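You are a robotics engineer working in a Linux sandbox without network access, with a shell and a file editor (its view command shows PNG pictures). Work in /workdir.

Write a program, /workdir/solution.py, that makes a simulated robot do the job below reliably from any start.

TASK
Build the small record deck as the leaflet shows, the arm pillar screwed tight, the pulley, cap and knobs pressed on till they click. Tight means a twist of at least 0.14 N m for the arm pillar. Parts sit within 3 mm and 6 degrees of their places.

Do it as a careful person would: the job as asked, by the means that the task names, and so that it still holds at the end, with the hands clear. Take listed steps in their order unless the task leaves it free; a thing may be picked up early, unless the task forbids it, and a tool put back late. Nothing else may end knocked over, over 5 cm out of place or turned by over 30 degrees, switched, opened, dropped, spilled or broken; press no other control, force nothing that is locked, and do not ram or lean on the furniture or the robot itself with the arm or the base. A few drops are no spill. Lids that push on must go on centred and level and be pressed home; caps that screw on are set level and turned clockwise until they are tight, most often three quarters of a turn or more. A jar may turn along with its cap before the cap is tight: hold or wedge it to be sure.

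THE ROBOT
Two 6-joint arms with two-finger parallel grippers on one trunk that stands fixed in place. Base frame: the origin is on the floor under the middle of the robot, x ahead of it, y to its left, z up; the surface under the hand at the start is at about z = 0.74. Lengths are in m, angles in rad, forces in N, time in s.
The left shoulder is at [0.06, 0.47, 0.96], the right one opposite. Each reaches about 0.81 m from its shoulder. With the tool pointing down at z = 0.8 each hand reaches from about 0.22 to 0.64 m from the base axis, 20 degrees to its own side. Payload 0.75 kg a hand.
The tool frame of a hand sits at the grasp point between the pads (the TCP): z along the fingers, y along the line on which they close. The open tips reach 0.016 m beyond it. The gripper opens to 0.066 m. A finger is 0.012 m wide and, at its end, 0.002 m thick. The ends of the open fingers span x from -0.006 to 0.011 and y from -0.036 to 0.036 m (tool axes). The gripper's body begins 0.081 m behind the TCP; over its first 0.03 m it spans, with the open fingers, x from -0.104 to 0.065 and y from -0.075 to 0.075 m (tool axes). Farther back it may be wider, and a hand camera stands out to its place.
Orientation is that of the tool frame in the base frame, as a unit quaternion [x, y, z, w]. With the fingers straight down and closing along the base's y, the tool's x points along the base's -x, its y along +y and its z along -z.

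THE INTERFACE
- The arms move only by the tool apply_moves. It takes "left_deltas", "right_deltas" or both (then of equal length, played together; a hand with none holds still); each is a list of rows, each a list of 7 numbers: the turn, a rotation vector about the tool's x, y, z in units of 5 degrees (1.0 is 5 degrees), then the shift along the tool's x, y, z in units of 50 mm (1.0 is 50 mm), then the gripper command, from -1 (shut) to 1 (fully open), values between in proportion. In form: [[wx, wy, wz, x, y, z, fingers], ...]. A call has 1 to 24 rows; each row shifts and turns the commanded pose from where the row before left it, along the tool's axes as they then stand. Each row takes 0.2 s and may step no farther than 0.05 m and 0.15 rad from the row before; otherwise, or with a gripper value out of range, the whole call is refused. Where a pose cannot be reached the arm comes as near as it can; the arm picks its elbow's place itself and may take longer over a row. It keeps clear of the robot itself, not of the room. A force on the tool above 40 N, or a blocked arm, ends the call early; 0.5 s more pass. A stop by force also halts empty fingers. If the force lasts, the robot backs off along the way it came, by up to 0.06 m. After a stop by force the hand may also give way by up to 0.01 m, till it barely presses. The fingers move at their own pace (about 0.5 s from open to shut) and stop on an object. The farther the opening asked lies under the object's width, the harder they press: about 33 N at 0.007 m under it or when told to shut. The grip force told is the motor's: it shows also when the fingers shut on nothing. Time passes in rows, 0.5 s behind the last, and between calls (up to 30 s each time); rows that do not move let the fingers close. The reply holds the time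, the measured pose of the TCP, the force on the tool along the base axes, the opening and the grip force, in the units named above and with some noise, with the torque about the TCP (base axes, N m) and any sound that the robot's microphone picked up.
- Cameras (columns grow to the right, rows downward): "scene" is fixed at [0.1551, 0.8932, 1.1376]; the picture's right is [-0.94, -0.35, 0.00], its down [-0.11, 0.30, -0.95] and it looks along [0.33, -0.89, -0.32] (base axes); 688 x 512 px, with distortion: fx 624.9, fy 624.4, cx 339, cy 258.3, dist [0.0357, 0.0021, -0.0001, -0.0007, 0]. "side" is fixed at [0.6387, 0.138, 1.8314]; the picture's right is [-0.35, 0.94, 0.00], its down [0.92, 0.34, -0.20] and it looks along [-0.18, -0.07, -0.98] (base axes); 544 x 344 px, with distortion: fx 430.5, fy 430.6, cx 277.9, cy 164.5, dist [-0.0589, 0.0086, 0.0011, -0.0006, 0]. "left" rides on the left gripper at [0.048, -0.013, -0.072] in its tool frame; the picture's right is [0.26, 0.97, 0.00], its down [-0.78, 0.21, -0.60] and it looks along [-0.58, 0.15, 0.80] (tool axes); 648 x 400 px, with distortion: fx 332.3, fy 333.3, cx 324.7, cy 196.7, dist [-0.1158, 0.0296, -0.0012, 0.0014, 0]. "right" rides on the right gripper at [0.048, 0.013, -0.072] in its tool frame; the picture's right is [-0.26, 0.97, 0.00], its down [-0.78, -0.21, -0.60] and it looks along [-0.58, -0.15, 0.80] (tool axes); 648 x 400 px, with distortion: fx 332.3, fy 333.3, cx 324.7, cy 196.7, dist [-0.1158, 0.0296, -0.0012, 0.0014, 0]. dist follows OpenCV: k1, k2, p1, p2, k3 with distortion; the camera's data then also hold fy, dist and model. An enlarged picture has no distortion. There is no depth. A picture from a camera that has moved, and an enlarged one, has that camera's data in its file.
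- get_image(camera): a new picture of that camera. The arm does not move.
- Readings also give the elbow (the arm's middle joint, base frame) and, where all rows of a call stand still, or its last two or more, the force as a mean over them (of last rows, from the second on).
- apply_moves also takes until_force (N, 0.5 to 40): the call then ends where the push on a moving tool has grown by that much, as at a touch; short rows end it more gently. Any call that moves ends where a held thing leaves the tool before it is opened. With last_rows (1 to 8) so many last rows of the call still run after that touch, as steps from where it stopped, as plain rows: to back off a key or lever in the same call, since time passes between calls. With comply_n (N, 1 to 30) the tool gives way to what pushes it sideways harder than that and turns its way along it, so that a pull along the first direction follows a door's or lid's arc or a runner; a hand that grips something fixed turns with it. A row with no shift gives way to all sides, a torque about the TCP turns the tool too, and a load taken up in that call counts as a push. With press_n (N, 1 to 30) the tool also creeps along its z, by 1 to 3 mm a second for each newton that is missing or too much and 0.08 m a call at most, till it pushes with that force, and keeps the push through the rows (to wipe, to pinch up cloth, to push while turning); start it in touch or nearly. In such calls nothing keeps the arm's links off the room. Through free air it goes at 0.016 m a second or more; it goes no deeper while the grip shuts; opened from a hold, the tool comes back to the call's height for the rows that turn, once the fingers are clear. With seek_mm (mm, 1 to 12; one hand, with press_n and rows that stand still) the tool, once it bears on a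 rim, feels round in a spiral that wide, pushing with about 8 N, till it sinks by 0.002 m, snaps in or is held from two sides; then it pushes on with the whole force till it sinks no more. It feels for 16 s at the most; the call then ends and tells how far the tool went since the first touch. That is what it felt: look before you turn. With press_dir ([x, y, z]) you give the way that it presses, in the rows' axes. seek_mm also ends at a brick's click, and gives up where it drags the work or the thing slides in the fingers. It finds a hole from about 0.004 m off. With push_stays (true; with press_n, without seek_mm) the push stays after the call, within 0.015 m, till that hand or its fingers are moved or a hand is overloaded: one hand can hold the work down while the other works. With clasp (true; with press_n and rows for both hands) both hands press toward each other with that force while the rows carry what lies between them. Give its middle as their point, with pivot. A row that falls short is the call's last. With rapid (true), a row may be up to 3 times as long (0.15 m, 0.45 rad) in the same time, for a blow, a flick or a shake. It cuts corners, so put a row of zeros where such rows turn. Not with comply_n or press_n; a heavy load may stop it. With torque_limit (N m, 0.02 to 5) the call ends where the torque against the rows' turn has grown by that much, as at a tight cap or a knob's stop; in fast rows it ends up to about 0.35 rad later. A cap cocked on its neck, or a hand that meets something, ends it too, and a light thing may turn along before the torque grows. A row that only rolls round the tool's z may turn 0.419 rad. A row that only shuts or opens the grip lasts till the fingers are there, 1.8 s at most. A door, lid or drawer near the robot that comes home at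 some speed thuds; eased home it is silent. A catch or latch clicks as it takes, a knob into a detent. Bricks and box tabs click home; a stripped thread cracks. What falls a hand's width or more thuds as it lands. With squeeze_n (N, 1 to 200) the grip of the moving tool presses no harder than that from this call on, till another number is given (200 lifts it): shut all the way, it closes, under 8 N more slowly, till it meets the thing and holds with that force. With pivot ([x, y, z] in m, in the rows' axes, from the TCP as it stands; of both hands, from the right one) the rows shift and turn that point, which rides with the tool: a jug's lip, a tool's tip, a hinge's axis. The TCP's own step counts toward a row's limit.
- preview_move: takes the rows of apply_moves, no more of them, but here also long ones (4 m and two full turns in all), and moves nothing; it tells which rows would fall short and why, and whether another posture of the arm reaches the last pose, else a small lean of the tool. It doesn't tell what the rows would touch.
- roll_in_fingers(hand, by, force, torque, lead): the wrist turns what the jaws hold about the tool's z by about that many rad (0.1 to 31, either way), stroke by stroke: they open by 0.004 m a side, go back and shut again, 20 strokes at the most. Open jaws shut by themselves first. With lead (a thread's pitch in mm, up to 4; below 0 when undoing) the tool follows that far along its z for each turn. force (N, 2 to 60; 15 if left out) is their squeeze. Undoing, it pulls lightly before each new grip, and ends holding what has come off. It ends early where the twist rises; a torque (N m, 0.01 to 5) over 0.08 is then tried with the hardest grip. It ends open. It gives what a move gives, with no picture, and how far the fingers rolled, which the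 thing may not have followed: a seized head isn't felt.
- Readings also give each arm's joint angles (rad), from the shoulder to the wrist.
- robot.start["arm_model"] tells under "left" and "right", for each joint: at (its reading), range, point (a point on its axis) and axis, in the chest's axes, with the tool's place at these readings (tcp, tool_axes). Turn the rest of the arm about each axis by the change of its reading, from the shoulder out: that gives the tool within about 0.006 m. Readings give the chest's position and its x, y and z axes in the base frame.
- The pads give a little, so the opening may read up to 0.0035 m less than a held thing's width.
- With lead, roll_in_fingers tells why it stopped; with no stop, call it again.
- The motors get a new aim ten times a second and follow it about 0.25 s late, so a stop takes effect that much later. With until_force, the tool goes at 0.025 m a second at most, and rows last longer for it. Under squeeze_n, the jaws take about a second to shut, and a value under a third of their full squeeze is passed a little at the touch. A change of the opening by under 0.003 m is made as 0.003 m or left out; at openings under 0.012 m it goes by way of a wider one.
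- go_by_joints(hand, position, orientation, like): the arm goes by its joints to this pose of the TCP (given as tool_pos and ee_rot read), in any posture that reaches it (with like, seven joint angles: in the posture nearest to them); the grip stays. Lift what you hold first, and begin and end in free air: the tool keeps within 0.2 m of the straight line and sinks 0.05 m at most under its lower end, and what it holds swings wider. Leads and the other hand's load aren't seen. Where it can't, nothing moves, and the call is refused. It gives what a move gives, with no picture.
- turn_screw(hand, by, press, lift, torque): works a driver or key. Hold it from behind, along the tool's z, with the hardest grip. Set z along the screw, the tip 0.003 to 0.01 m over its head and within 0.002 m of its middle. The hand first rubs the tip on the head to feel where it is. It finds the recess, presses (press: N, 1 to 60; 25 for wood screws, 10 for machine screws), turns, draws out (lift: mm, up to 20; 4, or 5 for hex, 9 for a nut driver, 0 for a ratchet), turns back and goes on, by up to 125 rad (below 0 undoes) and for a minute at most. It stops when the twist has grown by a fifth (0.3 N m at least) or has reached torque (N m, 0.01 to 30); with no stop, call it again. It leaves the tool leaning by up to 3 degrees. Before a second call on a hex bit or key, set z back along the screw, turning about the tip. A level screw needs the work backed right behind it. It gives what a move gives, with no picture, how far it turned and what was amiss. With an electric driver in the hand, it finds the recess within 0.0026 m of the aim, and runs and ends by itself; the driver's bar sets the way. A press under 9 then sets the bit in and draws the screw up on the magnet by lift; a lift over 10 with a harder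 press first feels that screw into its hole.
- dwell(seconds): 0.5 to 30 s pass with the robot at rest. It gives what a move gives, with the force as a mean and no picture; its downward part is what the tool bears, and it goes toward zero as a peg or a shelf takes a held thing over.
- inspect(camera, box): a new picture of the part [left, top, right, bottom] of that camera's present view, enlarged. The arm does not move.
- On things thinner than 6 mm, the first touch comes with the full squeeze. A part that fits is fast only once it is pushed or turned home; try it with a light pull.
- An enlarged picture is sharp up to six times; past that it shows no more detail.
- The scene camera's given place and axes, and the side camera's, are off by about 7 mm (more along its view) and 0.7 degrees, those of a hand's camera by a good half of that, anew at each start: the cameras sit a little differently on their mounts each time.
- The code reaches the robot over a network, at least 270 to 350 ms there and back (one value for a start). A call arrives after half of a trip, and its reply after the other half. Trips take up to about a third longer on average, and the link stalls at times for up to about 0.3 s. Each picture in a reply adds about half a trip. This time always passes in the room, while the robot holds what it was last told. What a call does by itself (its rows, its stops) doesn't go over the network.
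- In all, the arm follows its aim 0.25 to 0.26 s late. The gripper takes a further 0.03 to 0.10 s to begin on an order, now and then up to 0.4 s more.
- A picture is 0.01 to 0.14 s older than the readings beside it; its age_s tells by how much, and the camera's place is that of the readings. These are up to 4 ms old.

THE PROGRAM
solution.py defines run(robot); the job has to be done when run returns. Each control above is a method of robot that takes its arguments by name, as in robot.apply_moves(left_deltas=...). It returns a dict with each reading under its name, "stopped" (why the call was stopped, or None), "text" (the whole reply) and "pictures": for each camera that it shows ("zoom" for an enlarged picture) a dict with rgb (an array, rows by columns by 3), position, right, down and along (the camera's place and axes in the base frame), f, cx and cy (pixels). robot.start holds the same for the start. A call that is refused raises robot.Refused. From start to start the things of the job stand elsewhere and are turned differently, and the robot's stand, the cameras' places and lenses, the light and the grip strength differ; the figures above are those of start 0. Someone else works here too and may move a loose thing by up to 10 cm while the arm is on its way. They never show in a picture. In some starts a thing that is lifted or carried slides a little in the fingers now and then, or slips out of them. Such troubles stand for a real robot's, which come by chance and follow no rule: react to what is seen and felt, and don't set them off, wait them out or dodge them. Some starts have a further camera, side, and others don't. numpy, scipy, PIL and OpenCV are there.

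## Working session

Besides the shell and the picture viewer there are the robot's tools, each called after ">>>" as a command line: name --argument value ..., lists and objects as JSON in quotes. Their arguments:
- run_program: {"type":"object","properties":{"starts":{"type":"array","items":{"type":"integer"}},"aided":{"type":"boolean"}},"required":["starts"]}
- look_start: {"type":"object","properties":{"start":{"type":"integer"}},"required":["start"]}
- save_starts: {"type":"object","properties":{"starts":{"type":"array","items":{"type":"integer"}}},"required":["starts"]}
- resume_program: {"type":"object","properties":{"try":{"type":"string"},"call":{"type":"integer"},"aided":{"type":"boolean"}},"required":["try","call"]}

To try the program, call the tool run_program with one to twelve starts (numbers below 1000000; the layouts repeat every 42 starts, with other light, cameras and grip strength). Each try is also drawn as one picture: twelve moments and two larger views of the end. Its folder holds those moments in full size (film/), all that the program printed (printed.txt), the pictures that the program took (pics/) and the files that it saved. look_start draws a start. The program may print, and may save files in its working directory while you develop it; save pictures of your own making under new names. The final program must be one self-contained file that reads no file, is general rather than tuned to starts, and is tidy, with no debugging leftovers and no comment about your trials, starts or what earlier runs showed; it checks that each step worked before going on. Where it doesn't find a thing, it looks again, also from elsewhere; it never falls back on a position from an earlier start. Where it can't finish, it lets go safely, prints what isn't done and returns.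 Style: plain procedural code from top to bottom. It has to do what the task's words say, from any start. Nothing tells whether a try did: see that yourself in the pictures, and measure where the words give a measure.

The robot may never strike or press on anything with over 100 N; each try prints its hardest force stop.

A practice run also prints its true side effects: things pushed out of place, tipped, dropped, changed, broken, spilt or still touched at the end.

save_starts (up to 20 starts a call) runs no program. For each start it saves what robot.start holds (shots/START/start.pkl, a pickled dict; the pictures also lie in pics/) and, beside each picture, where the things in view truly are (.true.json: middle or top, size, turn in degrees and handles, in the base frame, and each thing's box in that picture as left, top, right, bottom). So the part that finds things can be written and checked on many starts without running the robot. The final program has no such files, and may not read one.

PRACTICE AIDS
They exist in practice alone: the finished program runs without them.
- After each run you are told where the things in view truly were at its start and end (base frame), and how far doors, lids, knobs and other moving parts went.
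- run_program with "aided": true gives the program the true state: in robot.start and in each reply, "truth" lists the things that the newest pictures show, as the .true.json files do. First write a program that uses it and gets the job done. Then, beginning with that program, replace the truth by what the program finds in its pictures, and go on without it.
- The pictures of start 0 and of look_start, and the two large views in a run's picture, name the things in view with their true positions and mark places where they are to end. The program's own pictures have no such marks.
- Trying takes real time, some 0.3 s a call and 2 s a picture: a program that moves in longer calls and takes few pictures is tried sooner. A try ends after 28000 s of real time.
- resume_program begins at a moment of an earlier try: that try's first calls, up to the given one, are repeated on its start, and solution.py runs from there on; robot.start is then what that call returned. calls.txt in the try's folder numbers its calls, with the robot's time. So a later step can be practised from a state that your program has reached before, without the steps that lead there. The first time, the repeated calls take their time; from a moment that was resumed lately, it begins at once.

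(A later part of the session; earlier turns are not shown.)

```bash
cd /workdir && cat src/i_*.py src/j_*.py
```

```text
# ---------------------------------------------------------------- planning
# A part goes to its seat in one grasp, or by way of put-downs that let it change hands or be turned over.

BACK_OFF, LIFT = 0.035, 0.04
FAIR_COST = 1.2


def list_liberties():
    """Ways of bending a grasp in a tight place, the mildest first: (cost, change of the tool's pose, finger room)."""
    pad = frame(PAD_POINTS[1])
    turns = [(0, np.zeros(3))] + [(angle / 12, axis * angle * side * DEG) for side in (-1, 1)
                                  for axis, angle in ((EX, 10), (EZ, 14), (EX, 18), (EX, 26))]
    return sorted([(cost + 0.2 * abs(aside) + 0.2 * back + 0.05 * (12 - room),
                    frame((aside * MM, 0, -back * MM)) @ pad @ frame(R=rot(turn)) @ inv(pad), room * MM)
                   for cost, turn in turns for aside in (0, -2.5, 2.5) for back in (0, 2.5) for room in (12, 6)],
                  key=lambda liberty: liberty[0])


LIBERTIES = list_liberties()


def reach_margin(arm, T):
    q = joints_for(arm, T) - S.calibration[arm.state][:6]
    return np.minimum(q - JOINT_LOW, JOINT_HIGH - q).min(-1)


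def moved(poses, shifts):
    poses = poses.copy()
    poses[..., :3, 3] += shifts
    return poses


def tool_costs(arm, tools, gap, ground, approach):
    """What speaks against each of these tool poses, which the held part reaches by the move `approach`."""
    costs, live = np.full(len(tools), np.inf), np.flatnonzero(tools[:, 2, 2] < -0.35)
    stages = np.array([tools[live], moved(tools[live], -BACK_OFF * tools[live, :3, 2]), moved(tools[live], -approach)])
    margin = np.minimum(reach_margin(arm, stages).min(0), reach_margin(arm, moved(stages[2], EZ * 0.01)))
    points, maps = hand_points(gap)
    good = margin > 0
    for every in (12, 1):
        good[good] = clearance(ground, stages[:, good], points[::every], maps[::every]).min(0) > 0.3 * MM
    free = clearance(ground, stages[:, good], points, maps + 1).min(0)
    costs[live[good]] = (0.25 * (1 + stages[0, good, 2, 2]) + 4 * np.clip(0.25 - margin[good], 0, None) ** 2
                         + np.interp(free, np.array([-20, -2, 0, 3]) * MM, (1.0, 0.6, 0.2, 0))
                         + 0.02 * np.abs(joints_for(arm, stages[0, good])[:, 5]))
    return costs


def grasp_costs(part, grasps, pose, ground, approach=-EZ * LIFT, liberty=LIBERTIES[0]):
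    """For each arm and grasp: the least cost of holding the part at this pose, and the tool pose that has it."""
    tools = pose @ part.symmetries @ (grasps.poses @ liberty[1])[:, None]
    costs = np.zeros((len(S.arms),) + tools.shape[:2])
    for n, arm in enumerate(S.arms):
        for width in set(grasps.widths):
            alike = tools[grasps.widths == width]
            costs[n, grasps.widths == width] = tool_costs(
                arm, alike.reshape(-1, 4, 4), width + liberty[2], ground, approach).reshape(alike.shape[:2])
    return costs.min(2) + liberty[0], tools[np.arange(len(tools)), costs.argmin(2)]


def seat_costs(part, grasps, ground):
    costs, tools = grasp_costs(part, grasps, base_pose(part) @ part.seat, ground, run_in(part))
    return 2 * costs, tools


def free_spots(part, ground):
    """Level places with room for the part, first those that both arms reach best."""
    spots = []
    for height in (S.board[2, 3], plinth_pose()[2, 3]):
        room = cv2.distanceTransform((np.abs(ground[EXACT] - height) < 0.7 * MM).astype(np.uint8), cv2.DIST_L2, 5) * MM
        grid = np.argwhere(room[::8, ::8] > min(part.radius, 0.04) + 0.008) * 8
        spots.append(np.c_[grid * MM + MAP_CORNER, np.full(len(grid), height), np.minimum(room[tuple(grid.T)], 0.07)])
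    spots, chosen = np.vstack(spots), []
    distances = np.array([np.linalg.norm(spots[:, :2] - arm.shoulder[:2], axis=1) for arm in S.arms])
    for unease in [distances.max(0)] * 4 + [np.abs(own - 0.5) for own in distances] * 2:
        unease = unease - 1.5 * spots[:, 3]
        for spot in chosen:
            unease = unease + (np.linalg.norm(spots[:, :3] - spot, axis=1) < 0.05)
        chosen.append(spots[unease.argmin(), :3])
    return chosen


def stop_overs(part, ground):
    """The poses in which the part may be set down, each with the cost of getting from there to the seat, and that
    cost for each arm and grasp with the part in the hand."""
    places = []
    for spot in free_spots(part, ground):
        for stance in part.stances:
            for R in headings(part, stance, 12) if stance is not UPRIGHT or part.stands else []:
                pose = resting(part, R, spot)
                if clearance(ground, pose, part.skin, ROOMY) > -5 * MM:
                    places.append(SimpleNamespace(pose=pose, risk=1.3 if part.round and abs(R[2, 2]) < 0.5 else 1.0,
                                                  costs=grasp_costs(part, part.grasps, pose, ground)[0]))
    ahead = seat_costs(part, part.grasps, ground)[0]
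    for _ in range(4):
        for place in places:
            place.ahead = place.risk + (place.costs + ahead + part.grasps.costs).min()
            ahead = np.minimum(ahead, place.costs + place.ahead)
    return places, ahead


def plan_pick(part):
    """The arm, tool pose and grasp with which the best way to the seat begins; None if there is no way."""
    ground, pose = ground_map(bodies([part])), pose_of(part)
    ahead, places, best = seat_costs(part, part.grasps, ground)[0], None, None
    if not np.isfinite(ahead).any():
        return None
    for liberty in LIBERTIES:
        start, tools = grasp_costs(part, part.grasps, pose, ground, run_in(part) if part.mounted else -EZ * LIFT, liberty)
        start = start + part.grasps.costs + part.mishaps
        if places is None and (start + ahead).min() > FAIR_COST:
            places, ahead = stop_overs(part, ground)
        n, grasp = np.unravel_index((start + ahead).argmin(), ahead.shape)
        if (start + ahead)[n, grasp] < (best.cost if best else np.inf):
            held = inv(tools[n, grasp] @ inv(liberty[1])) @ pose
            best = SimpleNamespace(arm=S.arms[n], tool=tools[n, grasp], grasp=grasp, part_in_hand=held, width=part.grasps.widths[grasp],
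                                   room=liberty[2], cost=(start + ahead)[n, grasp], own_cost=start[n, grasp], places=places)
        if best and best.own_cost < liberty[0] + 0.6:
            break
    return best


def plan_place(arm, places):
    """Where the held part goes next: the tool's pose, and whether that is at the part's seat. None if nowhere."""
    part, n, ground = arm.held, S.arms.index(arm), ground_map(bodies())
    grasps = SimpleNamespace(poses=inv(arm.grasp)[None], widths=np.array([arm.gap]))
    costs, tools = seat_costs(part, grasps, ground)
    options = [(costs[n, 0], tools[n, 0], True)]
    if costs[n, 0] > FAIR_COST:
        for place in places or stop_overs(part, ground)[0]:
            costs, tools = grasp_costs(part, grasps, place.pose, ground)
            options.append((costs[n, 0] + min(place.ahead, 20), tools[n, 0], False))
    cost, tool, final = min(options, key=lambda option: option[0])
    return (tool, final) if np.isfinite(cost) else None


# ---------------------------------------------------------------- finding the parts
# Colours are judged against the board's green, as ranges of log(red / green), log(blue / green) and log(brightness).

COLOURS = {
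    "black": ((0.04, 0.22), (0.03, 0.22), (-3, -0.35)), "brass": ((0.12, 0.36), (-0.7, -0.13), (-1.2, 1)),
    "cream": ((0.11, 0.22), (-0.11, 0.02), (-0.45, 0.9)), "metal": ((0.05, 0.18), (0.07, 0.28), (-1.4, 1)),
    "orange": ((0.48, 1.2), (-0.9, -0.17), (-1.2, 0.7)), "red": ((0.42, 1.3), (-0.05, 0.25), (-1.6, 0.3)),
    "cork": ((0.28, 0.45), (-0.3, -0.1), (-0.6, 0.5)), "hole": ((-0.1, 1.2), (-0.9, 0.3), (-3, -0.75))}
COLOUR_SOFTNESS = (0.035, 0.04, 0.15)
SEARCH_STEP = 2 * MM
FAIR_MERIT, GOOD_MERIT = 0.24, 0.37


def learn_green(views):
    """Notes how the board looks in each hand's camera."""
    board = carry(S.board, np.mgrid[-380:381:10, -150:151:10, 0:1].reshape(3, -1).T * MM)
    for arm in S.arms:
        seen = np.vstack([sample(view.levels[0], project(view, board[shown(view, board)])[0])
                          for view in views if view.arm is arm])
        greenness = np.log((seen[:, 1] + 12) ** 2 / (seen[:, 0] + 12) / (seen[:, 2] + 12))
        arm.green = np.median(seen[greenness > np.percentile(greenness, 50)], axis=0)


def colour_map(view, colour):
    """How well each pixel of the half-size picture matches the colour, from 0 to 1."""
    if colour not in view.cache:
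        red, green, blue = cv2.split(np.log((level(view, 1) + np.float32(12)) / (view.arm.green + 12)))
        tints = (red - green, blue - green, (red + green + blue) / 3)
        miss = sum(((tint - np.clip(tint, *span)) / soft) ** 2
                   for tint, span, soft in zip(tints, COLOURS[colour], COLOUR_SOFTNESS))
        view.cache[colour] = np.exp(-0.5 * miss).astype(np.float16)
    return view.cache[colour]


def colour_charts(views, colours):
    """Maps of where the views agree on each colour with edges nearby, at three heights over the ground."""
    points = carry(S.board, np.moveaxis(np.mgrid[-600:600:3, -240:240:3, 0:1][..., 0], 0, -1) * MM)
    points[..., 2] = height_at(fixed_ground(), points)
    raised = points + EZ * np.array([9, 20, 33]).reshape(3, 1, 1, 1) * MM
    charts, total = {colour: np.zeros(raised.shape[:3]) for colour in colours}, np.full(raised.shape[:3], 0.1)
    for view in views:
        distance = np.linalg.norm(raised - view.pose[:3, 3], axis=3)
        seen = distance < 0.45
        seen[seen] = shown(view, raised[seen])
        column, row = np.round(project(view, raised[seen])[0] / 2).astype(int).T
        weight = (0.25 / np.maximum(distance[seen], 0.2)) ** 3
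        busy = np.minimum(0.15 + 2.5 * cv2.GaussianBlur(edge_maps(view, 1).astype(np.float32).max(0), (0, 0), 2), 1)[row, column]
        total[seen] += weight
        for colour in colours:
            charts[colour][seen] += weight * busy * colour_map(view, colour)[row, column]
    return {colour: chart / total for colour, chart in charts.items()}, points


def likely_places(part, charts, points):
    """The places where a patch of the part's colour and size stands out, the clearest first."""
    size = (0.65 if part.colour == "red" else 0.5) * part.core.bound / (3 * MM)
    standing_out = np.max([cv2.GaussianBlur(chart, (0, 0), size) - 0.8 * cv2.GaussianBlur(chart, (0, 0), 2.5 * size)
                           for chart in charts[part.colour]], axis=0)
    peaks = (standing_out >= cv2.dilate(standing_out, np.ones((9, 9)))) & (standing_out > 0.12 * standing_out.max())
    return points[peaks][np.argsort(-standing_out[peaks])]


def visible_patches(shape, T, view):
    """The pixels and colours of the sample points on those faces of the shape that the view shows."""
    points, normals, colours = shape.patches
    eye = carry(inv(T), view.pose[:3, 3])
    seen = np.flatnonzero((unit(eye - points) * normals).sum(1) > 0.25)
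    seen = seen[~hidden(shape.solids, points[seen], eye) & shown(view, carry(T, points[seen]))]
    return project(view, carry(T, points[seen]))[0], colours[seen]


def lookup(maps, layers, pixels):
    spots = np.clip(np.round(pixels).astype(int), 0, np.array(maps.shape[:0:-1]) - 1)
    return maps[layers, spots[..., 1], spots[..., 0]].astype(np.float32)


def colour_matches(shape, T, view, offsets):
    """How well each visible patch has its colour, for each of these offsets in the picture."""
    pixels, colours = visible_patches(shape, T, view)
    matches = np.zeros((len(offsets), len(pixels)))
    for colour in set(colours):
        matches[:, colours == colour] = lookup(colour_map(view, colour)[None], 0, (pixels[colours == colour] + offsets[:, None]) / 2)
    return np.where(colours == "metal", 0.65 + 0.25 * matches, matches)  # Bare metal mirrors whatever is near.


def merit(edges, colours):
    return edges * (0.25 + 0.75 * colours)


def orientations(part, place):
    """The ways in which the part may lie at this place: level, tipped over the board's edge, as it is thought to lie
    or, near where it was lost, leaning on something."""
    level_ways = [R for stance in part.stances for R in headings(part, stance, 60 if part.name == "arm" else 18)]
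    local, tipped = carry(inv(S.board), place), []
    for axis, half in ((EX, 0.39), (EY, 0.16)):
        if abs(abs(local @ axis) - half) < 0.022 and part.radius < 0.05:
            tipped += [(np.cross(EZ, S.board[:3, :3] @ axis * np.sign(local @ axis)), R) for R in level_ways[:19]]
    if part.pose is None and part.last_seen is not None and norm((place - part.last_seen)[:2]) < 0.1:
        tipped = [(hinge, R) for hinge in (EX, EY, -EX, -EY) for R in level_ways]
    turns = level_ways + [rot(hinge * tilt * DEG) @ R for hinge, R in tipped for tilt in (18, 38)]
    return turns if part.pose is None else turns + [part.pose[:3, :3]]


def pose_guesses(part, views, place, reach, ground):
    """For each orientation, the best pose of the part on the ground within reach of the place; the best first."""
    steps = np.arange(-reach, reach + 1e-6, SEARCH_STEP)
    shifts, guesses = np.array([(x, y, 0) for x in steps for y in steps]), []
    for R in orientations(part, place):
        T = frame((place - R @ part.core.centre) * (1, 1, 0), R)
        corners = carry(T, part.shape.corners)
        shifts[:, 2] = (height_at(ground, corners + shifts[:, None]) - corners[:, 2]).max(1)
        rise = EZ * np.median(shifts[:, 2])
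        T, edges, colours = shifted(T, rise), [], []
        for view in views:
            _, pixels, normals, depth = visible_edges(part.shape, T, view, 3)
            if len(pixels) < 8:
                continue
            core = carry(T, part.core.centre)
            offsets = project(view, core + shifts - rise)[0] - project(view, core)[0]
            n = int(np.clip(np.round(np.log2(0.7 * SEARCH_STEP * view.f / np.median(depth))), 0, 4))
            every = len(pixels) // 60 + 1
            ways = np.round(np.arctan2(normals[::every, 1], normals[::every, 0]) / (np.pi / 8)).astype(int) % 8
            edges.append(lookup(edge_maps(view, n), ways, (pixels[::every] + offsets[:, None]) / 2 ** n + 1))
            colours.append(colour_matches(part.shape, T, view, offsets))
        if edges:
            edges, colours = np.hstack(edges), np.hstack(colours)
            scores = merit(edges.sum(1) / (edges.shape[1] + 10), colours.sum(1) / (colours.shape[1] + 1))
            guesses.append((scores.max(), shifted(T, shifts[scores.argmax()] - rise)))
    return sorted(guesses, key=lambda guess: -guess[0])


def judge(part, pose, views):
    """The merit of a pose by its edges and the colours inside them; each view may be off by a millimetre or two.
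    It is marked down if a whole piece of the shape is not to be seen."""
    fits = [fit_pose(part.shape, pose, [view], stiffness(1.5 * MM, 0.01), np.array([1.3, 0.8, 0.5]) * MM) for view in views]
    colours = np.hstack([colour_matches(part.shape, fit.pose, view, np.zeros((1, 2))) for fit, view in zip(fits, views)])
    counts = np.array([min(fit.count, 120) for fit in fits])
    edges = np.exp(counts @ np.log([fit.score + 0.01 for fit in fits]) / (counts.sum() + 1e-9))
    pieces, matches = np.hstack([np.zeros((2, 0))] + [
        (term.edges[:, 12], best_matches(term, 0 * term.size, 0.8 * MM)[1]) for fit in fits for term in fit.terms])
    weakest = min((matches[pieces == n].mean() for n in set(pieces) - {-1} if (pieces == n).mean() > 0.12), default=1)
    edges *= np.interp(weakest, (0.12, 0.35), (0.55, 1)) * counts.sum() / (counts.sum() + 10)
    return merit(edges, colours.sum() / (colours.size + 1))


def about(T, point, prior):
    """A prior on the twist of a point of the thing, restated for the twist of the thing's frame."""
    lever = np.eye(6)
    lever[:3, 3:] = np.cross(T[:3, :3] @ point, np.eye(3))
    return lever.T @ prior @ lever


def refine(part, views, guess):
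    prior = about(guess, part.middle, stiffness((4 * MM, 4 * MM, 2 * MM), (0.12, 0.12, 0.2)))
    widths = np.array([4, 2.5, 2, 1.3, 1][0 if part.radius > 0.05 else 2:]) * MM
    turns = (0, -7 * DEG, 7 * DEG) if 0.025 < part.radius < 0.05 and abs(guess[2, 2]) < 0.9 else (0,)
    starts = [turned_about(guess, carry(guess, part.core.centre), turn) for turn in turns]
    fit = max((fit_pose(part.shape, T, views, prior, widths, guess) for T in starts), key=lambda fit: fit.score)
    fit.merit = judge(part, fit.pose, views) * (0.9 if fit.pose[2, 2] < -0.7 and not part.two_faced else 1)
    return fit


def views_of(place, radius, views, things):
    """The nearest views that show the place, with only those blockers that may hide something within the radius."""
    found = []
    for view in sorted(views, key=lambda view: norm(view.pose[:3, 3] - place)):
        eye, near = view.pose[:3, 3], []
        for shape, T in view.blockers + things:
            offsets = carry(T, [solid.centre for solid in shape.solids]) - eye
            along = np.clip(offsets @ unit(place - eye), 0, norm(place - eye))
            aside = np.linalg.norm(offsets - np.outer(along, unit(place - eye)), axis=1) - radius * along / norm(place - eye)
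            solids = [solid for solid, gap in zip(shape.solids, aside) if gap < solid.bound]
            near += [(SimpleNamespace(solids=solids), T)] if solids else []
        view = SimpleNamespace(**{**vars(view), "blockers": near})
        if len(found) < 5 and shown(view, place + EZ * np.array([[0.012], [0.02]])).any():
            found.append(view)
    return found


def search_part(part, views, places, reach):
    """The best fit of the part near any of these places; None if no view shows them."""
    ground, things = fixed_ground(), bodies([part])[2:]
    sights = [views_of(place, part.radius * 1.5 + reach + 0.02, views, things) for place in places]
    guesses = [(score - 0.02 * rank, T, own) for place, own in zip(places, sights)
               for rank, (score, T) in enumerate(pose_guesses(part, own[:3], place, reach, ground)[:5])]
    fits = [refine(part, own, T) for _, T, own in sorted(guesses, key=lambda guess: -guess[0])[:10]]
    return max(fits, key=lambda fit: fit.merit, default=None)


def ruled_out(part, place):
    """Whether another part is known to lie at this place, or a look from near has not shown this one there."""
    others = [(carry(pose_of(other), other.core.centre), 0.85 * other.core.bound) for other in S.parts
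              if other is not part and other.pose is not None and not (other.name == "platter" and other.mounted)]
    return any(norm((middle - place)[:2]) < radius for middle, radius in others + [(spot, 0.015) for spot in part.not_at])


def find_parts(views):
    """Looks in these views for all parts whose place isn't known: clear fits at likely places count first, then
    clear fits elsewhere, then faint ones."""
    missing = sorted([part for part in S.parts if part.pose is None], key=lambda part: -part.radius)
    charts, points = colour_charts([facing(view, bodies()[2:]) for view in views], {part.colour for part in missing})
    for least, counts in ((GOOD_MERIT, [6]), (GOOD_MERIT, [6, 16, 28]), (0.17, [8])):
        for part in missing:
            places = [place for place in likely_places(part, charts, points) if not ruled_out(part, place)]
            for first, last in zip([0] + counts, counts):
                if part.pose is None and places[first:last]:
                    fit = search_part(part, views, places[first:last], 14 * MM + 0.1 * part.core.bound)
                    if fit and fit.merit > least:
                        part.pose = fit.pose
                        part.fit = fit
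```

```bash
cd /workdir && cat src/k_*.py
```

```text
# ---------------------------------------------------------------- measuring a part from near

def box_round(part, pose, margin):
    return (carry(pose, part.shape.corners)[:, None] + margin * np.r_[np.eye(3), -np.eye(3)]).reshape(-1, 3)


def spread_of(part, pose, shift, turn):
    """The covariance of a twist of the part's pose, from the spreads of its core along and about the axes."""
    return np.linalg.inv(about(pose, part.core.centre, stiffness(shift, turn)))


def nearest_free_arm(place):
    return min(S.arms, key=lambda arm: norm(place - arm.shoulder) + (arm.held is not None))


def cartridge_evidence(part, pose, view):
    """Red (above 0) or no red where only this way round of the headshell would show its cartridge, in square mm."""
    cartridge, eye = part.shape.solids[1:], carry(inv(pose), view.pose[:3, 3])
    points = skin(SimpleNamespace(solids=cartridge), 0.5 * MM)
    points = points[~hidden(part.shape.solids, points, eye) & shown(view, carry(pose, points)) & ~hidden(
        cartridge, carry(END_FOR_END, 1.5 * points - 0.5 * eye), carry(END_FOR_END, eye), -0.4 * MM)]
    if not len(points):
        return 0.0
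    pixels, depth = project(view, carry(pose, points))
    cell = 0.7 * MM * view.f / depth.mean()
    tints = np.log((sample(view.levels[0], np.unique(np.round(pixels / cell), axis=0) * cell) + 6) / (view.arm.green + 6))
    return 0.5 * np.clip((tints[:, 0] - tints[:, 1] - 0.33) / 0.2, -1, 1).sum()


def settle_direction(part, arm, views):
    """The headshell's ends look alike but for the cartridge under one of them, so it is also seen from low down."""
    place, ground = carry(part.pose, part.middle), ground_map(bodies())
    side_on = wrap(2 * (heading(part.pose[:3, 0]) - heading(place - arm.shoulder))) / 2
    evidence = 0.0
    for turn in (side_on, side_on - 0.7 * np.sign(side_on), -side_on):
        T = viewpoint(arm, ground, place, 0.15, turn, 0.95)
        views += [] if T is None else [look_from(arm, T, box_round(part, part.pose, 0.008))]
        while views:
            view = facing(views.pop(), bodies([part])[2:])
            pose = fit_near(part.shape, part.pose, view, spread_of(part, part.pose, 1.5 * MM, 0.02)).pose
            evidence += cartridge_evidence(part, pose, view) - cartridge_evidence(part, pose @ END_FOR_END, view)
            note('direction', part, None, [view], evidence)
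        if abs(evidence) > 12:
            break
    part.pose = part.pose @ END_FOR_END if evidence < 0 else part.pose


def examine(part):
    """Looks at a loose part from near and from two sides and fits it afresh; returns the merit of that fit."""
    place, ground, views = carry(part.pose, part.middle), ground_map(bodies()), []
    arm = nearest_free_arm(place)
    for turn in (-0.7, 0.7):
        T = viewpoint(arm, ground, place, 0.14 + part.radius, turn + S.random.uniform(-0.25, 0.25), 0.55)
        views += [] if T is None else [look_from(arm, T, box_round(part, part.pose, 0.015))]
    fit = search_part(part, views, [carry(part.pose, part.core.centre) - EZ * 0.012], 10 * MM)
    note('examine', part, fit, views)
    if fit is None or fit.merit < FAIR_MERIT:
        return 0.0
    part.pose = fit.pose
    if part.name == "headshell":
        settle_direction(part, arm, views)
    return fit.merit


def measure(part, expected, view, spread):
    """The part's fit in this view, near the expected pose."""
    fit = fit_near(part.shape, expected, view, spread)
    fit.merit = max(judge(part, fit.pose, [view]), 0.55 * fit.score)  # In the hand's shadow its colour can't be trusted.
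    note('measure', part, fit, [view], expected)
    return fit


def measure_grasp(arm, view, spans):
    """Fits the held part between the fingers, which keep it centred and square but let it slide and turn."""
    part, expected, turned = arm.held, view.tool @ arm.grasp, np.kron(np.eye(2), view.tool[:3, :3])
    spread = turned @ np.diag(np.r_[np.array([2, 0.4, 2]) * MM, np.array([1.2, 5, 1.2]) * DEG] ** 2) @ turned.T
    if part.name == "arm":
        spread[3:, 3:] += np.outer(expected[:3, 2], expected[:3, 2]) * (7 * DEG) ** 2
    spread = np.linalg.inv(about(expected, carry(inv(arm.grasp), PAD_POINTS[1]), np.linalg.inv(spread)))
    bare = SimpleNamespace(**{**vars(view), "blockers": view.blockers[:1]})
    fits = [(measure(part, expected, bare, spread * span ** 2), span) for span in spans]
    fit = max(fits, key=lambda pair: pair[0].score - 0.02 * pair[1])[0]
    if fit.merit > FAIR_MERIT:
        arm.grasp = inv(view.tool) @ fit.pose
    return fit.merit > FAIR_MERIT


def holding(arm):
    return abs(arm.gap + 1.5 * MM - arm.width) < 5 * MM


def check_grasp(arm):
    """Makes sure that the part is still in the hand, and finds how it sits there."""
    if not holding(arm):
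        raise Setback("it is not between the fingers")
    if not measure_grasp(arm, shot(arm, box_round(arm.held, true_tool(arm) @ arm.grasp, 6 * MM)), (1, 3)):
        raise Setback("it is not seen between the fingers")


# ---------------------------------------------------------------- picking up and putting down

def backed(T, distance):
    return shifted(T, -distance * T[:3, 2])


def grip(part, move):
    """Takes hold of the part as planned, after a last look from just before it."""
    arm, planned = move.arm, pose_of(part)
    arm.opening = min(FULL_GAP, move.width + move.room)
    go(arm, backed(move.tool, BACK_OFF))
    view = facing(shot(arm, box_round(part, planned, 8 * MM)), bodies([part])[2:])
    fit = measure(part, planned, view, spread_of(part, planned, np.array([2.5, 2.5, 1.2]) * MM, 0.03))
    if fit.merit < FAIR_MERIT:
        raise Setback("it is no longer where it was")
    tool = fit.pose @ inv(planned) @ move.tool
    must(glide(arm, backed(tool, 0.017)))
    close_in(arm, tool, PAD_POINTS[1], tool[:3, 2], 0.013, 0.2 * move.room)
    must(glide(arm, backed(tool, 0.002), stride=0.008))
    close_in(arm, tool, PAD_POINTS[1], tool[:3, 2], -0.3 * MM, 1.2 * MM, 2 * MM)
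    middle = carry(inv(true_tool(arm)) @ fit.pose @ inv(move.part_in_hand), PAD_POINTS[1])
    set_fingers(arm, 0)
    arm.held, arm.width = part, move.width
    arm.grasp = shifted(move.part_in_hand, (middle - PAD_POINTS[1]) * (1, 0, 1))
    note('closed', part, None, [], np.r_[arm.gap, middle - PAD_POINTS[1]] * 1000)
    if not holding(arm):
        raise Setback("the fingers have missed it")


def pick_up(part, move):
    """Lifts a loose part, or draws a mounted one off its seat."""
    arm, way_out = move.arm, -run_in(part) if part.mounted else EZ * 0.025
    grip(part, move)
    goal = shifted(true_tool(arm), way_out)
    for share in (0.6, 0):
        must(glide(arm, shifted(goal, -share * way_out), stride=0.006, free=False))
        if miss_of(arm, goal, np.zeros(3), unit(way_out))[1] > share * norm(way_out) + 7 * MM and force_on(arm) @ unit(way_out) < -14:
            let_go(arm)
            raise Setback("it does not come away")
    part.pose, part.mounted, part.fastened = None, False, False
    check_grasp(arm)


def let_go(arm):
    """Eases off, opens the fingers and draws them back."""
    lean(arm, np.zeros(3), np.zeros(3))
    tool = true_tool(arm)
    set_fingers(arm, arm.width + FINGER_ROOM)
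    arm.held = None
    distances = [d for d in np.linspace(0, BACK_OFF, 8) if d == 0 or within_reach(arm, backed(tool, d), -0.05)]
    glide(arm, backed(tool, distances[-1]), stride=0.008, free=False)


def put_down(arm, tool):
    part, pose = arm.held, tool @ arm.grasp
    go(arm, shifted(tool, EZ * 0.025))
    check_grasp(arm)
    tool = pose @ inv(arm.grasp)
    must(glide(arm, shifted(tool, EZ * 0.003), stride=0.008))
    for _ in range(3):
        short = miss_of(arm, tool, np.zeros(3), -EZ)[1]
        if short < -1.5 * MM or force_on(arm)[2] > 5.5:
            break
        must(nudge(arm, np.zeros(3), -EZ * (short + 2 * MM), -EZ, free=False))
    part.pose = shifted(true_tool(arm) @ arm.grasp, -EZ * miss_of(arm, tool, np.zeros(3), -EZ)[1])
    note('down', part, None, [], np.r_[(true_tool(arm)[:3, 3] - tool[:3, 3]) * 1000, force_on(arm)])
    let_go(arm)


def put_aside(arm):
    """Lowers the held part onto a free spot by feel, however it sits in the fingers."""
    part, ground, now = arm.held, ground_map(bodies()), true_tool(arm)
    points = np.r_[carry(arm.grasp, part.skin), hand_points(arm.gap)[0]]
    options = []
    for spot in free_spots(part, ground):
        turns = [(0, rot(EZ * turn) @ now[:3, :3]) for turn in np.arange(0, 2 * np.pi, 15 * DEG)]
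        turns += [(1.5, tool_turned(heading(spot - arm.shoulder), tilt)) for tilt in GRASP_TILTS[:9]]
        tools = np.array([frame(spot + EZ * (0.012 - (points @ R[2]).min()), R) for _, R in turns])
        costs = tool_costs(arm, tools, arm.gap + FINGER_ROOM, ground, -EZ * 0.01) + [cost for cost, _ in turns]
        options.append((costs.min(), tools[costs.argmin()], spot))
    _, tool, spot = min(options, key=lambda option: option[0])
    go(arm, tool)
    for _ in range(12):
        if force_on(arm)[2] > 6 or carry(true_tool(arm), FINGER_SKIN)[:, 2].min() < spot[2] + 2 * MM:
            break
        must(nudge(arm, np.zeros(3), -EZ * 3.5 * MM, -EZ, free=False))
    part.last_seen = spot
    let_go(arm)


# ---------------------------------------------------------------- mounting

def mounted_things():
    return [(part.shape, pose_of(part)) for part in S.parts if part.mounted]


def find_plinth():
    """Sights the plinth from two sides: where it was, else farther round, else wherever the scene camera shows it."""
    before = S.calibration.copy(), S.doubt.copy()
    for shift, turn, anew in ((0.002, 0.01, None), (0.012, 0.05, None), (0.012, 0.04, 0), (0.012, 0.04, np.pi)):
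        S.calibration, S.doubt = before[0].copy(), before[1].copy()
        if anew is not None:
            coarse, old = plinth_seen_by("scene"), S.calibration[PLINTH_STATE]
            S.calibration[PLINTH_STATE] = *coarse[:2, 3], old[2], old[3] + wrap(2 * (heading(coarse[:3, 0]) - old[3])) / 2 + anew
        loosen_plinth(shift, turn)
        arm = nearest_free_arm(plinth_pose()[:3, 3])
        poses = [viewpoint(arm, ground_map(bodies()), plinth_pose()[:3, 3], 0.27, side, 0.5) for side in (-0.7, 0.7)]
        if all(sight_plinth(look_from(arm, T), mounted_things(), 0.5) for T in poses if T is not None):
            S.plinth_sure = True
            return
    S.calibration, S.doubt = before
    loosen_plinth(0, 0)
    raise Setback("the plinth cannot be found")


def measure_base(part, view):
    """Where the part's base stands as seen from the hand, in the frame in which the hand's pose is reckoned."""
    if len(visible_edges(SHAPES["plinth"], plinth_pose(), facing(view, mounted_things()), 4)[0]) > 70:
        if not sight_plinth(view, mounted_things()) and not S.plinth_sure:
            raise Setback("the plinth is not where it was")
    pose = base_pose(part)
    if part.base:
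        base = part_named(part.base)
        fit = measure(base, pose, facing(view, bodies([base])[2:]),
                      spread_of(base, pose, np.array([0.6, 0.6, 0.4]) * MM, np.array([0.4, 0.4, 1.8]) * DEG))
        if fit.merit < FAIR_MERIT and part.level:
            raise Setback("the %s is not where it was" % base.label)
        pose = fit.pose if fit.merit > FAIR_MERIT else pose
    return true_tool(view.arm, view.q) @ inv(view.tool) @ pose


def nearest_seat(part, base, pose):
    """Among the poses that count as seated on this base, the one turned most like the given pose."""
    seats = base @ part.seat @ part.symmetries
    seat = seats[(seats[:, :3, :3] * pose[:3, :3]).sum((1, 2)).argmax()]
    return seat @ frame(R=rot(EZ * rotvec(seat[:3, :3].T @ pose[:3, :3]) * part.round))


def line_up(arm, tool):
    """Brings the held part to just before its seat; returns the tool's pose at the seat, the way in and the point
    of the part that goes first, in the tool's frame."""
    part = arm.held
    go(arm, shifted(tool, EZ * 0.01 - run_in(part)))
    check_grasp(arm)
    for last in (False, True):
        view = shot(arm)
        base = measure_base(part, view)
        if last and not measure_grasp(arm, view, (0.4, 2)):
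            check_grasp(arm)
        tool, way = nearest_seat(part, base, true_tool(arm) @ arm.grasp) @ inv(arm.grasp), base[:3, :3] @ part.way
        if not last or norm(twist_between(true_tool(arm), tool)[3:]) > 2 * DEG:
            must(glide(arm, shifted(tool, EZ * 0.002 * part.level - run_in(part)), stride=0.006))
    mouths = np.array([part.mouth, 2 * part.middle - part.mouth][:1 + part.two_faced])
    return tool, way, carry(arm.grasp, mouths[(carry(tool @ arm.grasp, mouths) @ way).argmax()])


def slide_in(arm, tool, way, mouth):
    """Slides the part toward its seat in short steps; returns how far short of it it has come to rest."""
    part = arm.held
    across, short = miss_of(arm, tool, mouth, way)
    for step in range(24):
        if step == 0 or (step < 8 and short > part.depth - 0.5 * MM and norm(across) > 1 * MM):
            close_in(arm, tool, mouth, way, part.depth + 1 * MM, 0.6 * MM, 2 * MM)
            across, short = miss_of(arm, tool, mouth, way)
            aim = short
        before, entering = short, short > part.depth - 4 * MM
        aim = max(min(aim, short) - (2 if entering else 6) * MM, min(short, 0) - 3 * MM)
        share = 0.8 if short > part.depth - 1.5 * MM else 0.3
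        must(nudge(arm, mouth, across * share + way * (short - aim), way, free=aim > part.depth))
        across, short = miss_of(arm, tool, mouth, way)
        note('slide', arm.held, None, [], np.r_[np.r_[aim, short, across] * 1000, force_on(arm)])
        base_has_moved = part.level and -8 * MM < short < min(-1.5 * MM, before - 0.7 * MM)
        if short - aim > (3.5 if part.level and entering else 5) * MM or (aim < -2.9 * MM and not base_has_moved):
            break
    return short


def feel_in(arm, tool, way, mouth):
    """Feels round for the hole; returns how far short of its seat the part is then."""
    depth = arm.held.depth
    if not arm.held.level:
        send_rows(arm, np.zeros((4, 6)), press_n=9, seek_mm=4, press_dir=[float(v) for v in way @ true_tool(arm)[:3, :3]])
        across, short = miss_of(arm, tool, mouth, way)
        note('seek', arm.held, None, [], (np.r_[short, across] * 1000, force_on(arm), S.reading["stopped"]))
        return short if norm(across) < 6 * MM else depth
    # A steady level push would shove the plinth along, so the places round the reckoned one are tried one by one.
    for angle in np.array([0, 180, 60, 240, 120, 300]) * DEG:
        must(lean(arm, np.zeros(3), mouth))
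        must(nudge(arm, mouth, -way * 3 * MM, way, free=False))
        short = slide_in(arm, shifted(tool, rot(way * angle) @ EZ * 1.5 * MM), way, mouth)
        if short < depth - 4 * MM:
            break
    return short


def install(arm, tool):
    part = arm.held
    tool, way, mouth = line_up(arm, tool)
    S.plinth_sure = False
    short = slide_in(arm, tool, way, mouth)
    if short > part.depth - 4 * MM:
        short = feel_in(arm, tool, way, mouth)
    loosen_plinth(*((1.5 * MM, 0.6 * DEG) if part.level else (0.5 * MM, 0.15 * DEG)))
    for force in (7, 10) if part.level else (7, 12):
        if (2.5 if part.fastening else 1.2) * MM < short < part.depth - 4 * MM and part.fastening != "screw":
            must(lean(arm, way * force, mouth))
            across, short = miss_of(arm, tool, mouth, way)
            note('lean', part, None, [], np.r_[np.r_[short, across] * 1000, force_on(arm)])
    if short > (8.5 if part.fastening == "screw" else 4.5) * MM and S.clicks == part.clicks:
        lean(arm, np.zeros(3), mouth)
        glide(arm, shifted(true_tool(arm), -way * (part.depth - short + 0.012)), stride=0.006, free=False)
        raise Setback("it did not go on")
    part.pose = inv(plinth_pose()) @ nearest_seat(part, base_pose(part), true_tool(arm) @ arm.grasp)
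    part.mounted = True
    let_go(arm)


def seat_error(part):
    """Looks at a mounted part: how far it is short of its seat, how far to the side of it, and how much turned."""
    arm, fits = nearest_free_arm(pose_of(part)[:3, 3]), []
    for span, side, slope in ((1, 0, 0.9), (3, 0.9, 0.75), (3, -0.9, 0.75)):
        T = viewpoint(arm, ground_map(bodies()), carry(pose_of(part), part.middle), 0.13 + part.radius,
                      side + S.random.uniform(-0.5, 0.5), slope)
        if T is None or (fits and fits[-1].merit > GOOD_MERIT):
            continue
        base = measure_base(part, look_from(arm, T))
        seat, way = nearest_seat(part, base, pose_of(part)), base[:3, :3] @ part.way
        view = facing(shot(arm, box_round(part, seat, 8 * MM)), bodies([part])[2:])
        spread = spread_of(part, seat, 0.6 * MM * span, np.array([1.5, 1.5, 3]) * DEG * span)
        spread[:3, :3] += np.outer(way, way) * (4 * MM) ** 2
        fits.append(measure(part, seat, view, spread))
        fits[-1].on_base = inv(base) @ fits[-1].pose
    fit = max(fits, key=lambda fit: fit.merit, default=None)
    if fit is None or fit.merit < FAIR_MERIT:
        part.last_seen, part.pose, part.mounted = pose_of(part)[:3, 3], None, False
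        raise Setback("it is not on its seat")
    part.pose = inv(plinth_pose()) @ base_pose(part) @ fit.on_base
    seat = nearest_seat(part, np.eye(4), fit.on_base)
    miss = carry(seat, part.core.centre) - carry(fit.on_base, part.core.centre)
    note('seated', part, None, [], fit.on_base[:3, 3] * 1000)
    return miss @ part.way, norm(np.cross(miss, part.way)), norm(twist_between(fit.on_base, seat)[3:])
```

```bash
cd /workdir && cat src/l_*.py src/m_*.py src/y_dev.py exp/run_a.py
```

```text
# ---------------------------------------------------------------- pressing and screwing

PRESSING_FORCES = (10, 14) + (17,) * 7 + (21,) * 8 + (25,) * 8
THREAD_PITCH = 1.25 * MM
TIGHT_TWIST = 0.17  # N m above that of free turning: the twist asked for, and a margin for the noise of the reading.


def plan_press(part):
    """The arm and the tool pose for pressing on the middle of the part's top, and the point of the tips that does it."""
    top, ground = carry(pose_of(part), part.middle) + EZ * part.middle[2], ground_map(bodies([part]))
    ways, options = [(turn, tilt) for tilt in GRASP_TILTS[:10] for turn in np.arange(-0.9, 1, 0.3)], []
    for arm in S.arms:
        turns = [tool_turned(heading(top - arm.shoulder) + turn, tilt) for turn, tilt in ways]
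        tips = [FINGER_TIP - EX * np.clip(30 * R[2, 0], -5, 5) * MM for R in turns]
        tools = np.array([frame(top - R @ tip, R) for R, tip in zip(turns, tips)])
        costs = tool_costs(arm, moved(tools, -EZ * 2 * MM), 0, ground, -EZ * 0.02) + [abs(turn) * tilt for turn, tilt in ways]
        options.append((costs.min(), arm, tools[costs.argmin()], tips[costs.argmin()]))
    cost, arm, tool, tip = min(options, key=lambda option: option[0])
    if not np.isfinite(cost):
        raise Setback("it cannot be reached for pressing")
    return arm, tool, tip


def touch_top(arm, tool, tip):
    """Sets the shut finger tips lightly on the middle of the part's top."""
    go(arm, shifted(tool, EZ * 0.015))
    must(glide(arm, shifted(tool, EZ * 0.006), stride=0.008))
    close_in(arm, tool, tip, -EZ, 1 * MM, 0.8 * MM, 2.5 * MM)
    stalls = 0
    for _ in range(6):
        across, short = miss_of(arm, tool, tip, -EZ)
        must(nudge(arm, tip, 0.6 * across * (short > -0.5 * MM) - EZ * (max(short, 0) + 1.5 * MM), -EZ, free=False))
        stalls += short < 1 * MM and short - miss_of(arm, tool, tip, -EZ)[1] < 0.4 * MM
        note('touch', None, None, [], np.r_[force_on(arm), (carry(true_tool(arm), tip) - carry(tool, tip)) * 1000])
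        if stalls > 1 or (short < 1 * MM and force_on(arm)[2] > 3.5):
            return


def rock_home(arm, tip, way):
    """Presses ever harder till there is a click. A part only clicks while it stands straight, and a slanted hand
    cocks it, so the tips rock it to and fro, less hard than would make them slip."""
    start, clicks = carry(true_tool(arm), tip), S.clicks
    outward, aside = unit((start - arm.shoulder) * (1, 1, 0)), np.zeros(3)
    slant = true_tool(arm)[:3, 2] @ outward
    for force in PRESSING_FORCES:
        pressed = lean(arm, aside - EZ * force, tip)
        drift = (carry(true_tool(arm), tip) - start) * (1, 1, 0)
        note('press', None, None, [], np.r_[force, aside @ outward, force_on(arm), np.r_[drift @ outward, np.cross(outward, drift)[2], carry(true_tool(arm), tip)[2] - start[2]] * 1000, 0])
        if not pressed or S.clicks > clicks or norm(drift) > 4.5 * MM or norm(force_on(arm)) > 36:
            return
        aside = aside - 1000 * (drift - outward * (drift @ outward))
        if drift @ outward * way > 0.9 * MM or aside @ outward * way > (0.4 + 0.5 * slant * way) * force:
            aside, way = aside - outward * way * 7, -way
        elif force > PRESSING_FORCES[0]:
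            aside = aside + outward * way * 3.5


def press_home(part):
    """Presses on the part's top with the shut finger tips; true if it has clicked."""
    arm, tool, tip = plan_press(part)
    arm.opening, clicks = 0, S.clicks
    touch_top(arm, tool, tip)
    rock_home(arm, tip, 1 if part.efforts % 2 else -1)
    lean(arm, np.zeros(3), tip)
    glide(arm, shifted(true_tool(arm), EZ * 0.015), free=False)
    loosen_plinth(0.7 * MM, 0.25 * DEG)
    S.plinth_sure = False
    return S.clicks > clicks


def plan_stroke(part):
    """The grasp that lets a hand turn the mounted part farthest clockwise in one stroke."""
    pose, ground, count = pose_of(part), ground_map(bodies([part])), len(part.symmetries)
    pose = frame(pose[:3, 3])
    tools, best = pose @ part.symmetries[::-1] @ part.grasps.poses[:, None], None
    for arm in S.arms:
        costs = tool_costs(arm, tools.reshape(-1, 4, 4), part.grasps.widths[0] + FINGER_ROOM, ground, -EZ * 0.005)
        fine, joints = costs.reshape(-1, count) < 0.45, joints_for(arm, tools)
        linked = fine & np.roll(fine, -1, 1) & (np.abs(np.roll(joints, -1, 1) - joints).max(2) < 0.45)
        runs = np.cumprod([np.roll(linked, -n, 1) for n in range(count // 2)], axis=0).sum(0)
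        worth = runs * (1.2 - tools[:, :, 2, 2] - 3 * part.grasps.costs[:, None])
        grasp, first = np.unravel_index(worth.argmax(), worth.shape)
        if runs[grasp, first] > 1 and (best is None or worth.max() > best.worth):
            best = SimpleNamespace(arm=arm, tool=tools[grasp, first], width=part.grasps.widths[0], room=FINGER_ROOM,
                                   part_in_hand=inv(tools[grasp, first]) @ pose, worth=worth.max(),
                                   angle=runs[grasp, first] * 2 * np.pi / count)
    return best


def is_tight(twists):
    """Whether the last readings of the twist lie well enough above those of the free turning before them."""
    rises = np.array(twists) - np.median(twists[:-2] + [0.04] * 3)
    return rises[-1] > TIGHT_TWIST + 0.05 or (len(rises) > 1 and rises[-2:].mean() > TIGHT_TWIST)


def screw_tight(part, short):
    """Turns the part clockwise, stroke by stroke, till the twist says that it is tight; false if it never does."""
    move, twists = plan_stroke(part), []
    if move is None:
        raise Setback("there is no room to turn it")
    note('stroke', part, None, [], (move.arm.name, move.angle / DEG, angle_between(move.tool[:3, 2], -EZ) / DEG))
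    arm, S.plinth_sure, sinking = move.arm, False, THREAD_PITCH * move.angle / (2 * np.pi)
    angles = np.linspace(0, move.angle, 3 * int(np.ceil(move.angle / 0.8)) + 1)[1:]
    for _ in range(int((max(short, 0) + 1.5 * THREAD_PITCH) / sinking) + 1):
        grip(part, move)
        first, middle = shifted(true_tool(arm), -EZ * 1.5 * MM), (true_tool(arm) @ arm.grasp)[:3, 3]
        for piece_of_turn in np.reshape([reading_for(arm, turned_about(first, middle, -angle)) for angle in angles], (-1, 3, 6)):
            must(follow(arm, piece_of_turn, free=False))
            twists.append(S.reading[arm.name + "_moment"][2])
            if is_tight(twists):
                break
        note('turn', part, None, [], (twists[-len(angles) // 3:], [(t['centre'], t['yaw']) for t in true_of('pillar')]))
        drift = np.r_[(true_tool(arm) @ arm.grasp)[:2, 3], middle[2] - sinking] - pose_of(part)[:3, 3]
        part.pose, move.tool = inv(plinth_pose()) @ shifted(pose_of(part), drift), shifted(move.tool, drift)
        let_go(arm)
        if is_tight(twists):
            break
    loosen_plinth(2.5 * MM, 1 * DEG)
    return is_tight(twists)


# ---------------------------------------------------------------- the job

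TRIES = 10


def locate(part):
    """Makes sure where a loose part lies; if it has gone, looks round its last place and then everywhere."""
    doubtful = []
    for radius, margin in ((0, 0), (0.13, 0.06), (0.25, 0.06), (np.inf, 0.06), (np.inf, 0.2)):
        if radius == np.inf:
            for other in S.parts:
                other.pose = other.pose if other.mounted else None
        if radius == np.inf or (radius and part.last_seen is not None):
            points = table_points(margin)
            if radius < np.inf:
                points = points[np.linalg.norm((points - part.last_seen)[:, :2], axis=1) < radius]
            find_parts(survey(points))
        if part.pose is not None:
            place = carry(part.pose, part.core.centre)
            part.last_seen = place if part.last_seen is None or not radius else part.last_seen
            merit = examine(part)
            if merit > GOOD_MERIT:
                part.last_seen, part.not_at = place, []
                return
            doubtful += [(merit, part.pose)] if merit else []
            part.pose, part.not_at = None, part.not_at + [place] * (radius > 0)
    part.not_at = []
    if not doubtful:
        raise Setback("it cannot be found")
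    part.pose = max(doubtful, key=lambda pair: pair[0])[1]


def fetch(part):
    move = plan_pick(part)
    if move is None:
        raise Setback("no hand can bring it to its place")
    note('plan', part, None, [], (move.arm.name, round(angle_between(move.tool[:3, 2], -EZ) / DEG), round(move.own_cost, 2), round(move.cost, 2)))
    part.places, part.clicks, part.move = move.places, S.clicks, move
    pick_up(part, move)


def finish(part):
    """Looks how a mounted part sits, and fastens it, takes it off again or counts it as done."""
    short, aside, turned = seat_error(part)
    note('error', part, None, [], np.array([short * 1000, aside * 1000, turned / DEG]))
    part.fastened |= part.fastening == "click" and S.clicks > part.clicks
    loose = part.fastening and not part.fastened
    if loose and aside < 2.5 * MM and turned < 9 * DEG and short < part.depth - 3 * MM and part.efforts < 5:
        part.efforts += 1
        part.fastened = press_home(part) if part.fastening == "click" else screw_tight(part, short)
    elif -2.8 * MM < short < (2.8 if part.fastening else 1.8) * MM and aside < 2.5 * MM and turned < 5 * DEG:
        part.pose, part.done = inv(plinth_pose()) @ nearest_seat(part, base_pose(part), pose_of(part)), True
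    elif part.doubts < 1 or part.fastened:
        part.doubts += 1
        part.fastened &= part.fastening == "click"
    else:
        part.doubts = 0
        fetch(part)
        raise Setback("it did not sit right")


def advance(part):
    """Takes the next step toward having the part in its place."""
    holder = next((arm for arm in S.arms if arm.held is part), None)
    if holder:
        goal = plan_place(holder, part.places) if holder.mishaps < 3 else None
        if goal is None:
            put_aside(holder)
        else:
            (install if goal[1] else put_down)(holder, goal[0])
        holder.mishaps = 0
    elif part.mounted:
        finish(part)
    else:
        locate(part)
        fetch(part)


def recover(part):
    """After a setback: lets go of what isn't carried, and makes sure of the plinth if it may have been moved."""
    if part.move:
        part.mishaps[S.arms.index(part.move.arm), part.move.grasp] += 0.1
    for arm in S.arms:
        if arm.held and (arm.held.pose is not None or not holding(arm)):
            part.last_seen = true_tool(arm)[:3, 3]
            let_go(arm)
            seat = base_pose(part) @ part.seat
            if part.pose is None and norm(part.last_seen - seat[:3, 3]) < 0.05:
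                part.pose, part.mounted = inv(plinth_pose()) @ seat, True  # It may have stayed on its seat.
        arm.mishaps = arm.mishaps + 1 if arm.held else 0
    if not S.plinth_sure or part.mounted or any(arm.held for arm in S.arms):
        find_plinth()


def mount(part):
    """Works on the part till it is done or too much has gone wrong."""
    setbacks = recoveries = 0
    for _ in range(6 * TRIES):
        try:
            if setbacks > recoveries:
                recoveries = setbacks
                recover(part)
            advance(part)
        except (Setback, S.robot.Refused) as reason:
            print("%s: %s" % (part.label, reason))
            note('SETBACK', part, None, [], reason)
            setbacks += 1
        if part.done or setbacks > TRIES:
            break


def get_ready():
    """Looks the table over; if the plinth isn't found with one camera, the next one is tried."""
    for camera in ("scene", "right", "left"):
        try:
            views = look_round(camera)
        except (Setback, S.robot.Refused) as reason:
            print("looking round: %s" % reason)
            continue
        learn_green(views)
        S.parts = list_parts()
        find_parts(views)
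        note('found', None, None, views, ['%s %.2f' % (p.name[:4], p.fit.merit) for p in S.parts if p.pose is not None])
        return


def build():
    """Mounts the parts in the leaflet's order, then looks again at those that only rest on their seats."""
    for part in S.parts:
        note('checkpoint', part, None, [])
        mount(part)
        if not part.done:
            return
    for part in map(part_named, ("weight", "counterweight", "headshell")):
        part.done = False
        mount(part)


def clear_hands():
    for arm in sorted(S.arms, key=lambda arm: arm.held is None):
        for _ in range(3):
            try:
                if arm.held:
                    put_aside(arm)
                park(arm)
                break
            except (Setback, S.robot.Refused) as reason:
                print("%s hand: %s" % (arm.name, reason))


def run(robot):
    start_up(robot)
    get_ready()
    build()
    clear_hands()
    faults = [part.label + (" is not in its place" if not part.done else " is not known to be fast")
              for part in S.parts or list_parts() if not part.done or (part.fastening and not part.fastened)]
    print("Not done: " + "; ".join(faults) if faults else "The record deck is built.")


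# ================================================================ development hooks
import pickle, time, traceback, os
np.set_printoptions(precision=2,suppress=True,linewidth=220)
U6=np.r_[[1000]*3,[57.3]*3]
DEV=SimpleNamespace(views=[],calls=[],n=0,k=0,last_truth=None,log=None,t0=time.time())
class Spy:
    def __init__(s,r): s.r=r; s.start=r.start; s.Refused=r.Refused
    def __getattr__(s,name):
        def call(**k):
            DEV.n+=1; r=getattr(s.r,name)(**k)
            DEV.calls.append((name,k,{a:b for a,b in r.items() if a!='pictures'}))
            if r.get('truth'): DEV.last_truth=r['truth']
            extra=[l for l in r.get('text','').split('\n') if l and not l.startswith(('left','right','t:','chest'))]
            if name not in('get_image','inspect') and (r.get('stopped') or any(w in r['text'] for w in('heard','reach'))): log('  !',name,r.get('stopped'),' | '.join(extra)[:300])
            return r
        return call
def log(*a):
    if DEV.log is None: DEV.log=open('log.txt','w')
    print('%4d %4.0f'%(DEV.n,time.time()-DEV.t0),*a,file=DEV.log,flush=True)
def dev_draw(view,items,scale=1):
    img=np.ascontiguousarray(view.rgb[:,:,::-1])
    for k,(shape,T) in enumerate(items):
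        e,px,n,d=visible_edges(shape,T,view,7)
        for p in px: cv2.circle(img,(int(p[0]*16),int(p[1]*16)),14,[(0,255,0),(255,0,255),(0,255,255),(255,255,0)][k%4],-1,cv2.LINE_AA,4)
    return img
def dev_pack(v):
    d={k:x for k,x in vars(v).items() if k not in('levels','cache','arm','blockers','carried','rgb')}
    d['png']=cv2.imencode('.png',v.rgb)[1]; d['arm']=v.arm.name; d['gap']=v.arm.gap
    return d
def note(what,part,fit,views,more=None):
    if what=='checkpoint':
        take_reading(S.robot.dwell(seconds=0.5)); return checkpoint('%d%s'%([p is part for p in S.parts].index(True),part.name))
    if what=='found': DEV.views=views; dev_dump(board=S.board); DEV.views=views=[]
    DEV.k+=1; s=''
    if fit is not None:
        s='merit %.2f edge %.2f n %d'%(getattr(fit,'merit',0),fit.score,fit.count)
        if what=='measure' or what=='plinth': s+=' moved %s'%(twist_between(more,fit.pose)*U6); more=None
        else: s+=' at %s axis %s'%(carry(fit.pose,part.middle)*1000,fit.pose[:3,2])
    name=part.name if part else 'plinth'
    for i,v in enumerate(views):
        os.makedirs('n',exist_ok=True)
        cv2.imwrite('n/%03d_%s_%s%d.jpg'%(DEV.k,what,name,i),dev_draw(v,[(SHAPES[name],fit.pose)] if fit else []))
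    if views: pickle.dump(dict(views=[dict(dev_pack(v),blockers=v.blockers) for v in views],pose=fit and fit.pose,name=name,green=views[0].arm.__dict__.get('green')),open('n/%03d.pkl'%DEV.k,'wb'))
    log('#%d'%DEV.k,what,name,s,'' if more is None else more)
def dev_dump(**more):
    pickle.dump(dict(views=[dev_pack(v) for v in DEV.views],calls=DEV.calls,n0=DEV.n-len(DEV.calls),cal=S.calibration,doubt=S.doubt,
        mounts={a.name:(a.mount,a.given_mount) for a in S.arms},**more),open('dev.pkl','wb'))
def checkpoint(tag):
    robot=S.robot; S.robot=None; reading=S.reading; S.reading={k:v for k,v in reading.items() if k!='pictures'}
    for seen in S.sightings: seen.rgb=None
    pickle.dump((vars(S),DEV.n),open('ck_%s.pkl'%tag,'wb')); S.robot=robot; log('CHECKPOINT',tag,DEV.n)
def restore(robot,path):
    d,DEV.n=pickle.load(open(path,'rb')); vars(S).update(d); S.robot=robot
    old=S.parts; S.parts=list_parts()
    for a,b in zip(old,S.parts):
        for key in ('pose','mounted','fastened','done','last_seen','clicks'):
            if hasattr(a,key): setattr(b,key,getattr(a,key))
        for arm in S.arms:
            if arm.held is a: arm.held=b
    if 'left_tool_pos' in robot.start: take_reading(robot.start)
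def dev_run(robot,job):
    robot=Spy(robot)
    try: job(robot)
    except Exception: log(traceback.format_exc()); print('CRASH')
    pickle.dump((DEV.calls),open('calls.pkl','wb'))
def true_of(label):
    return [t for t in (DEV.last_truth or []) if label.split()[-1] in t['name']]
whole_job=run
def run(robot): dev_run(robot,whole_job)
```

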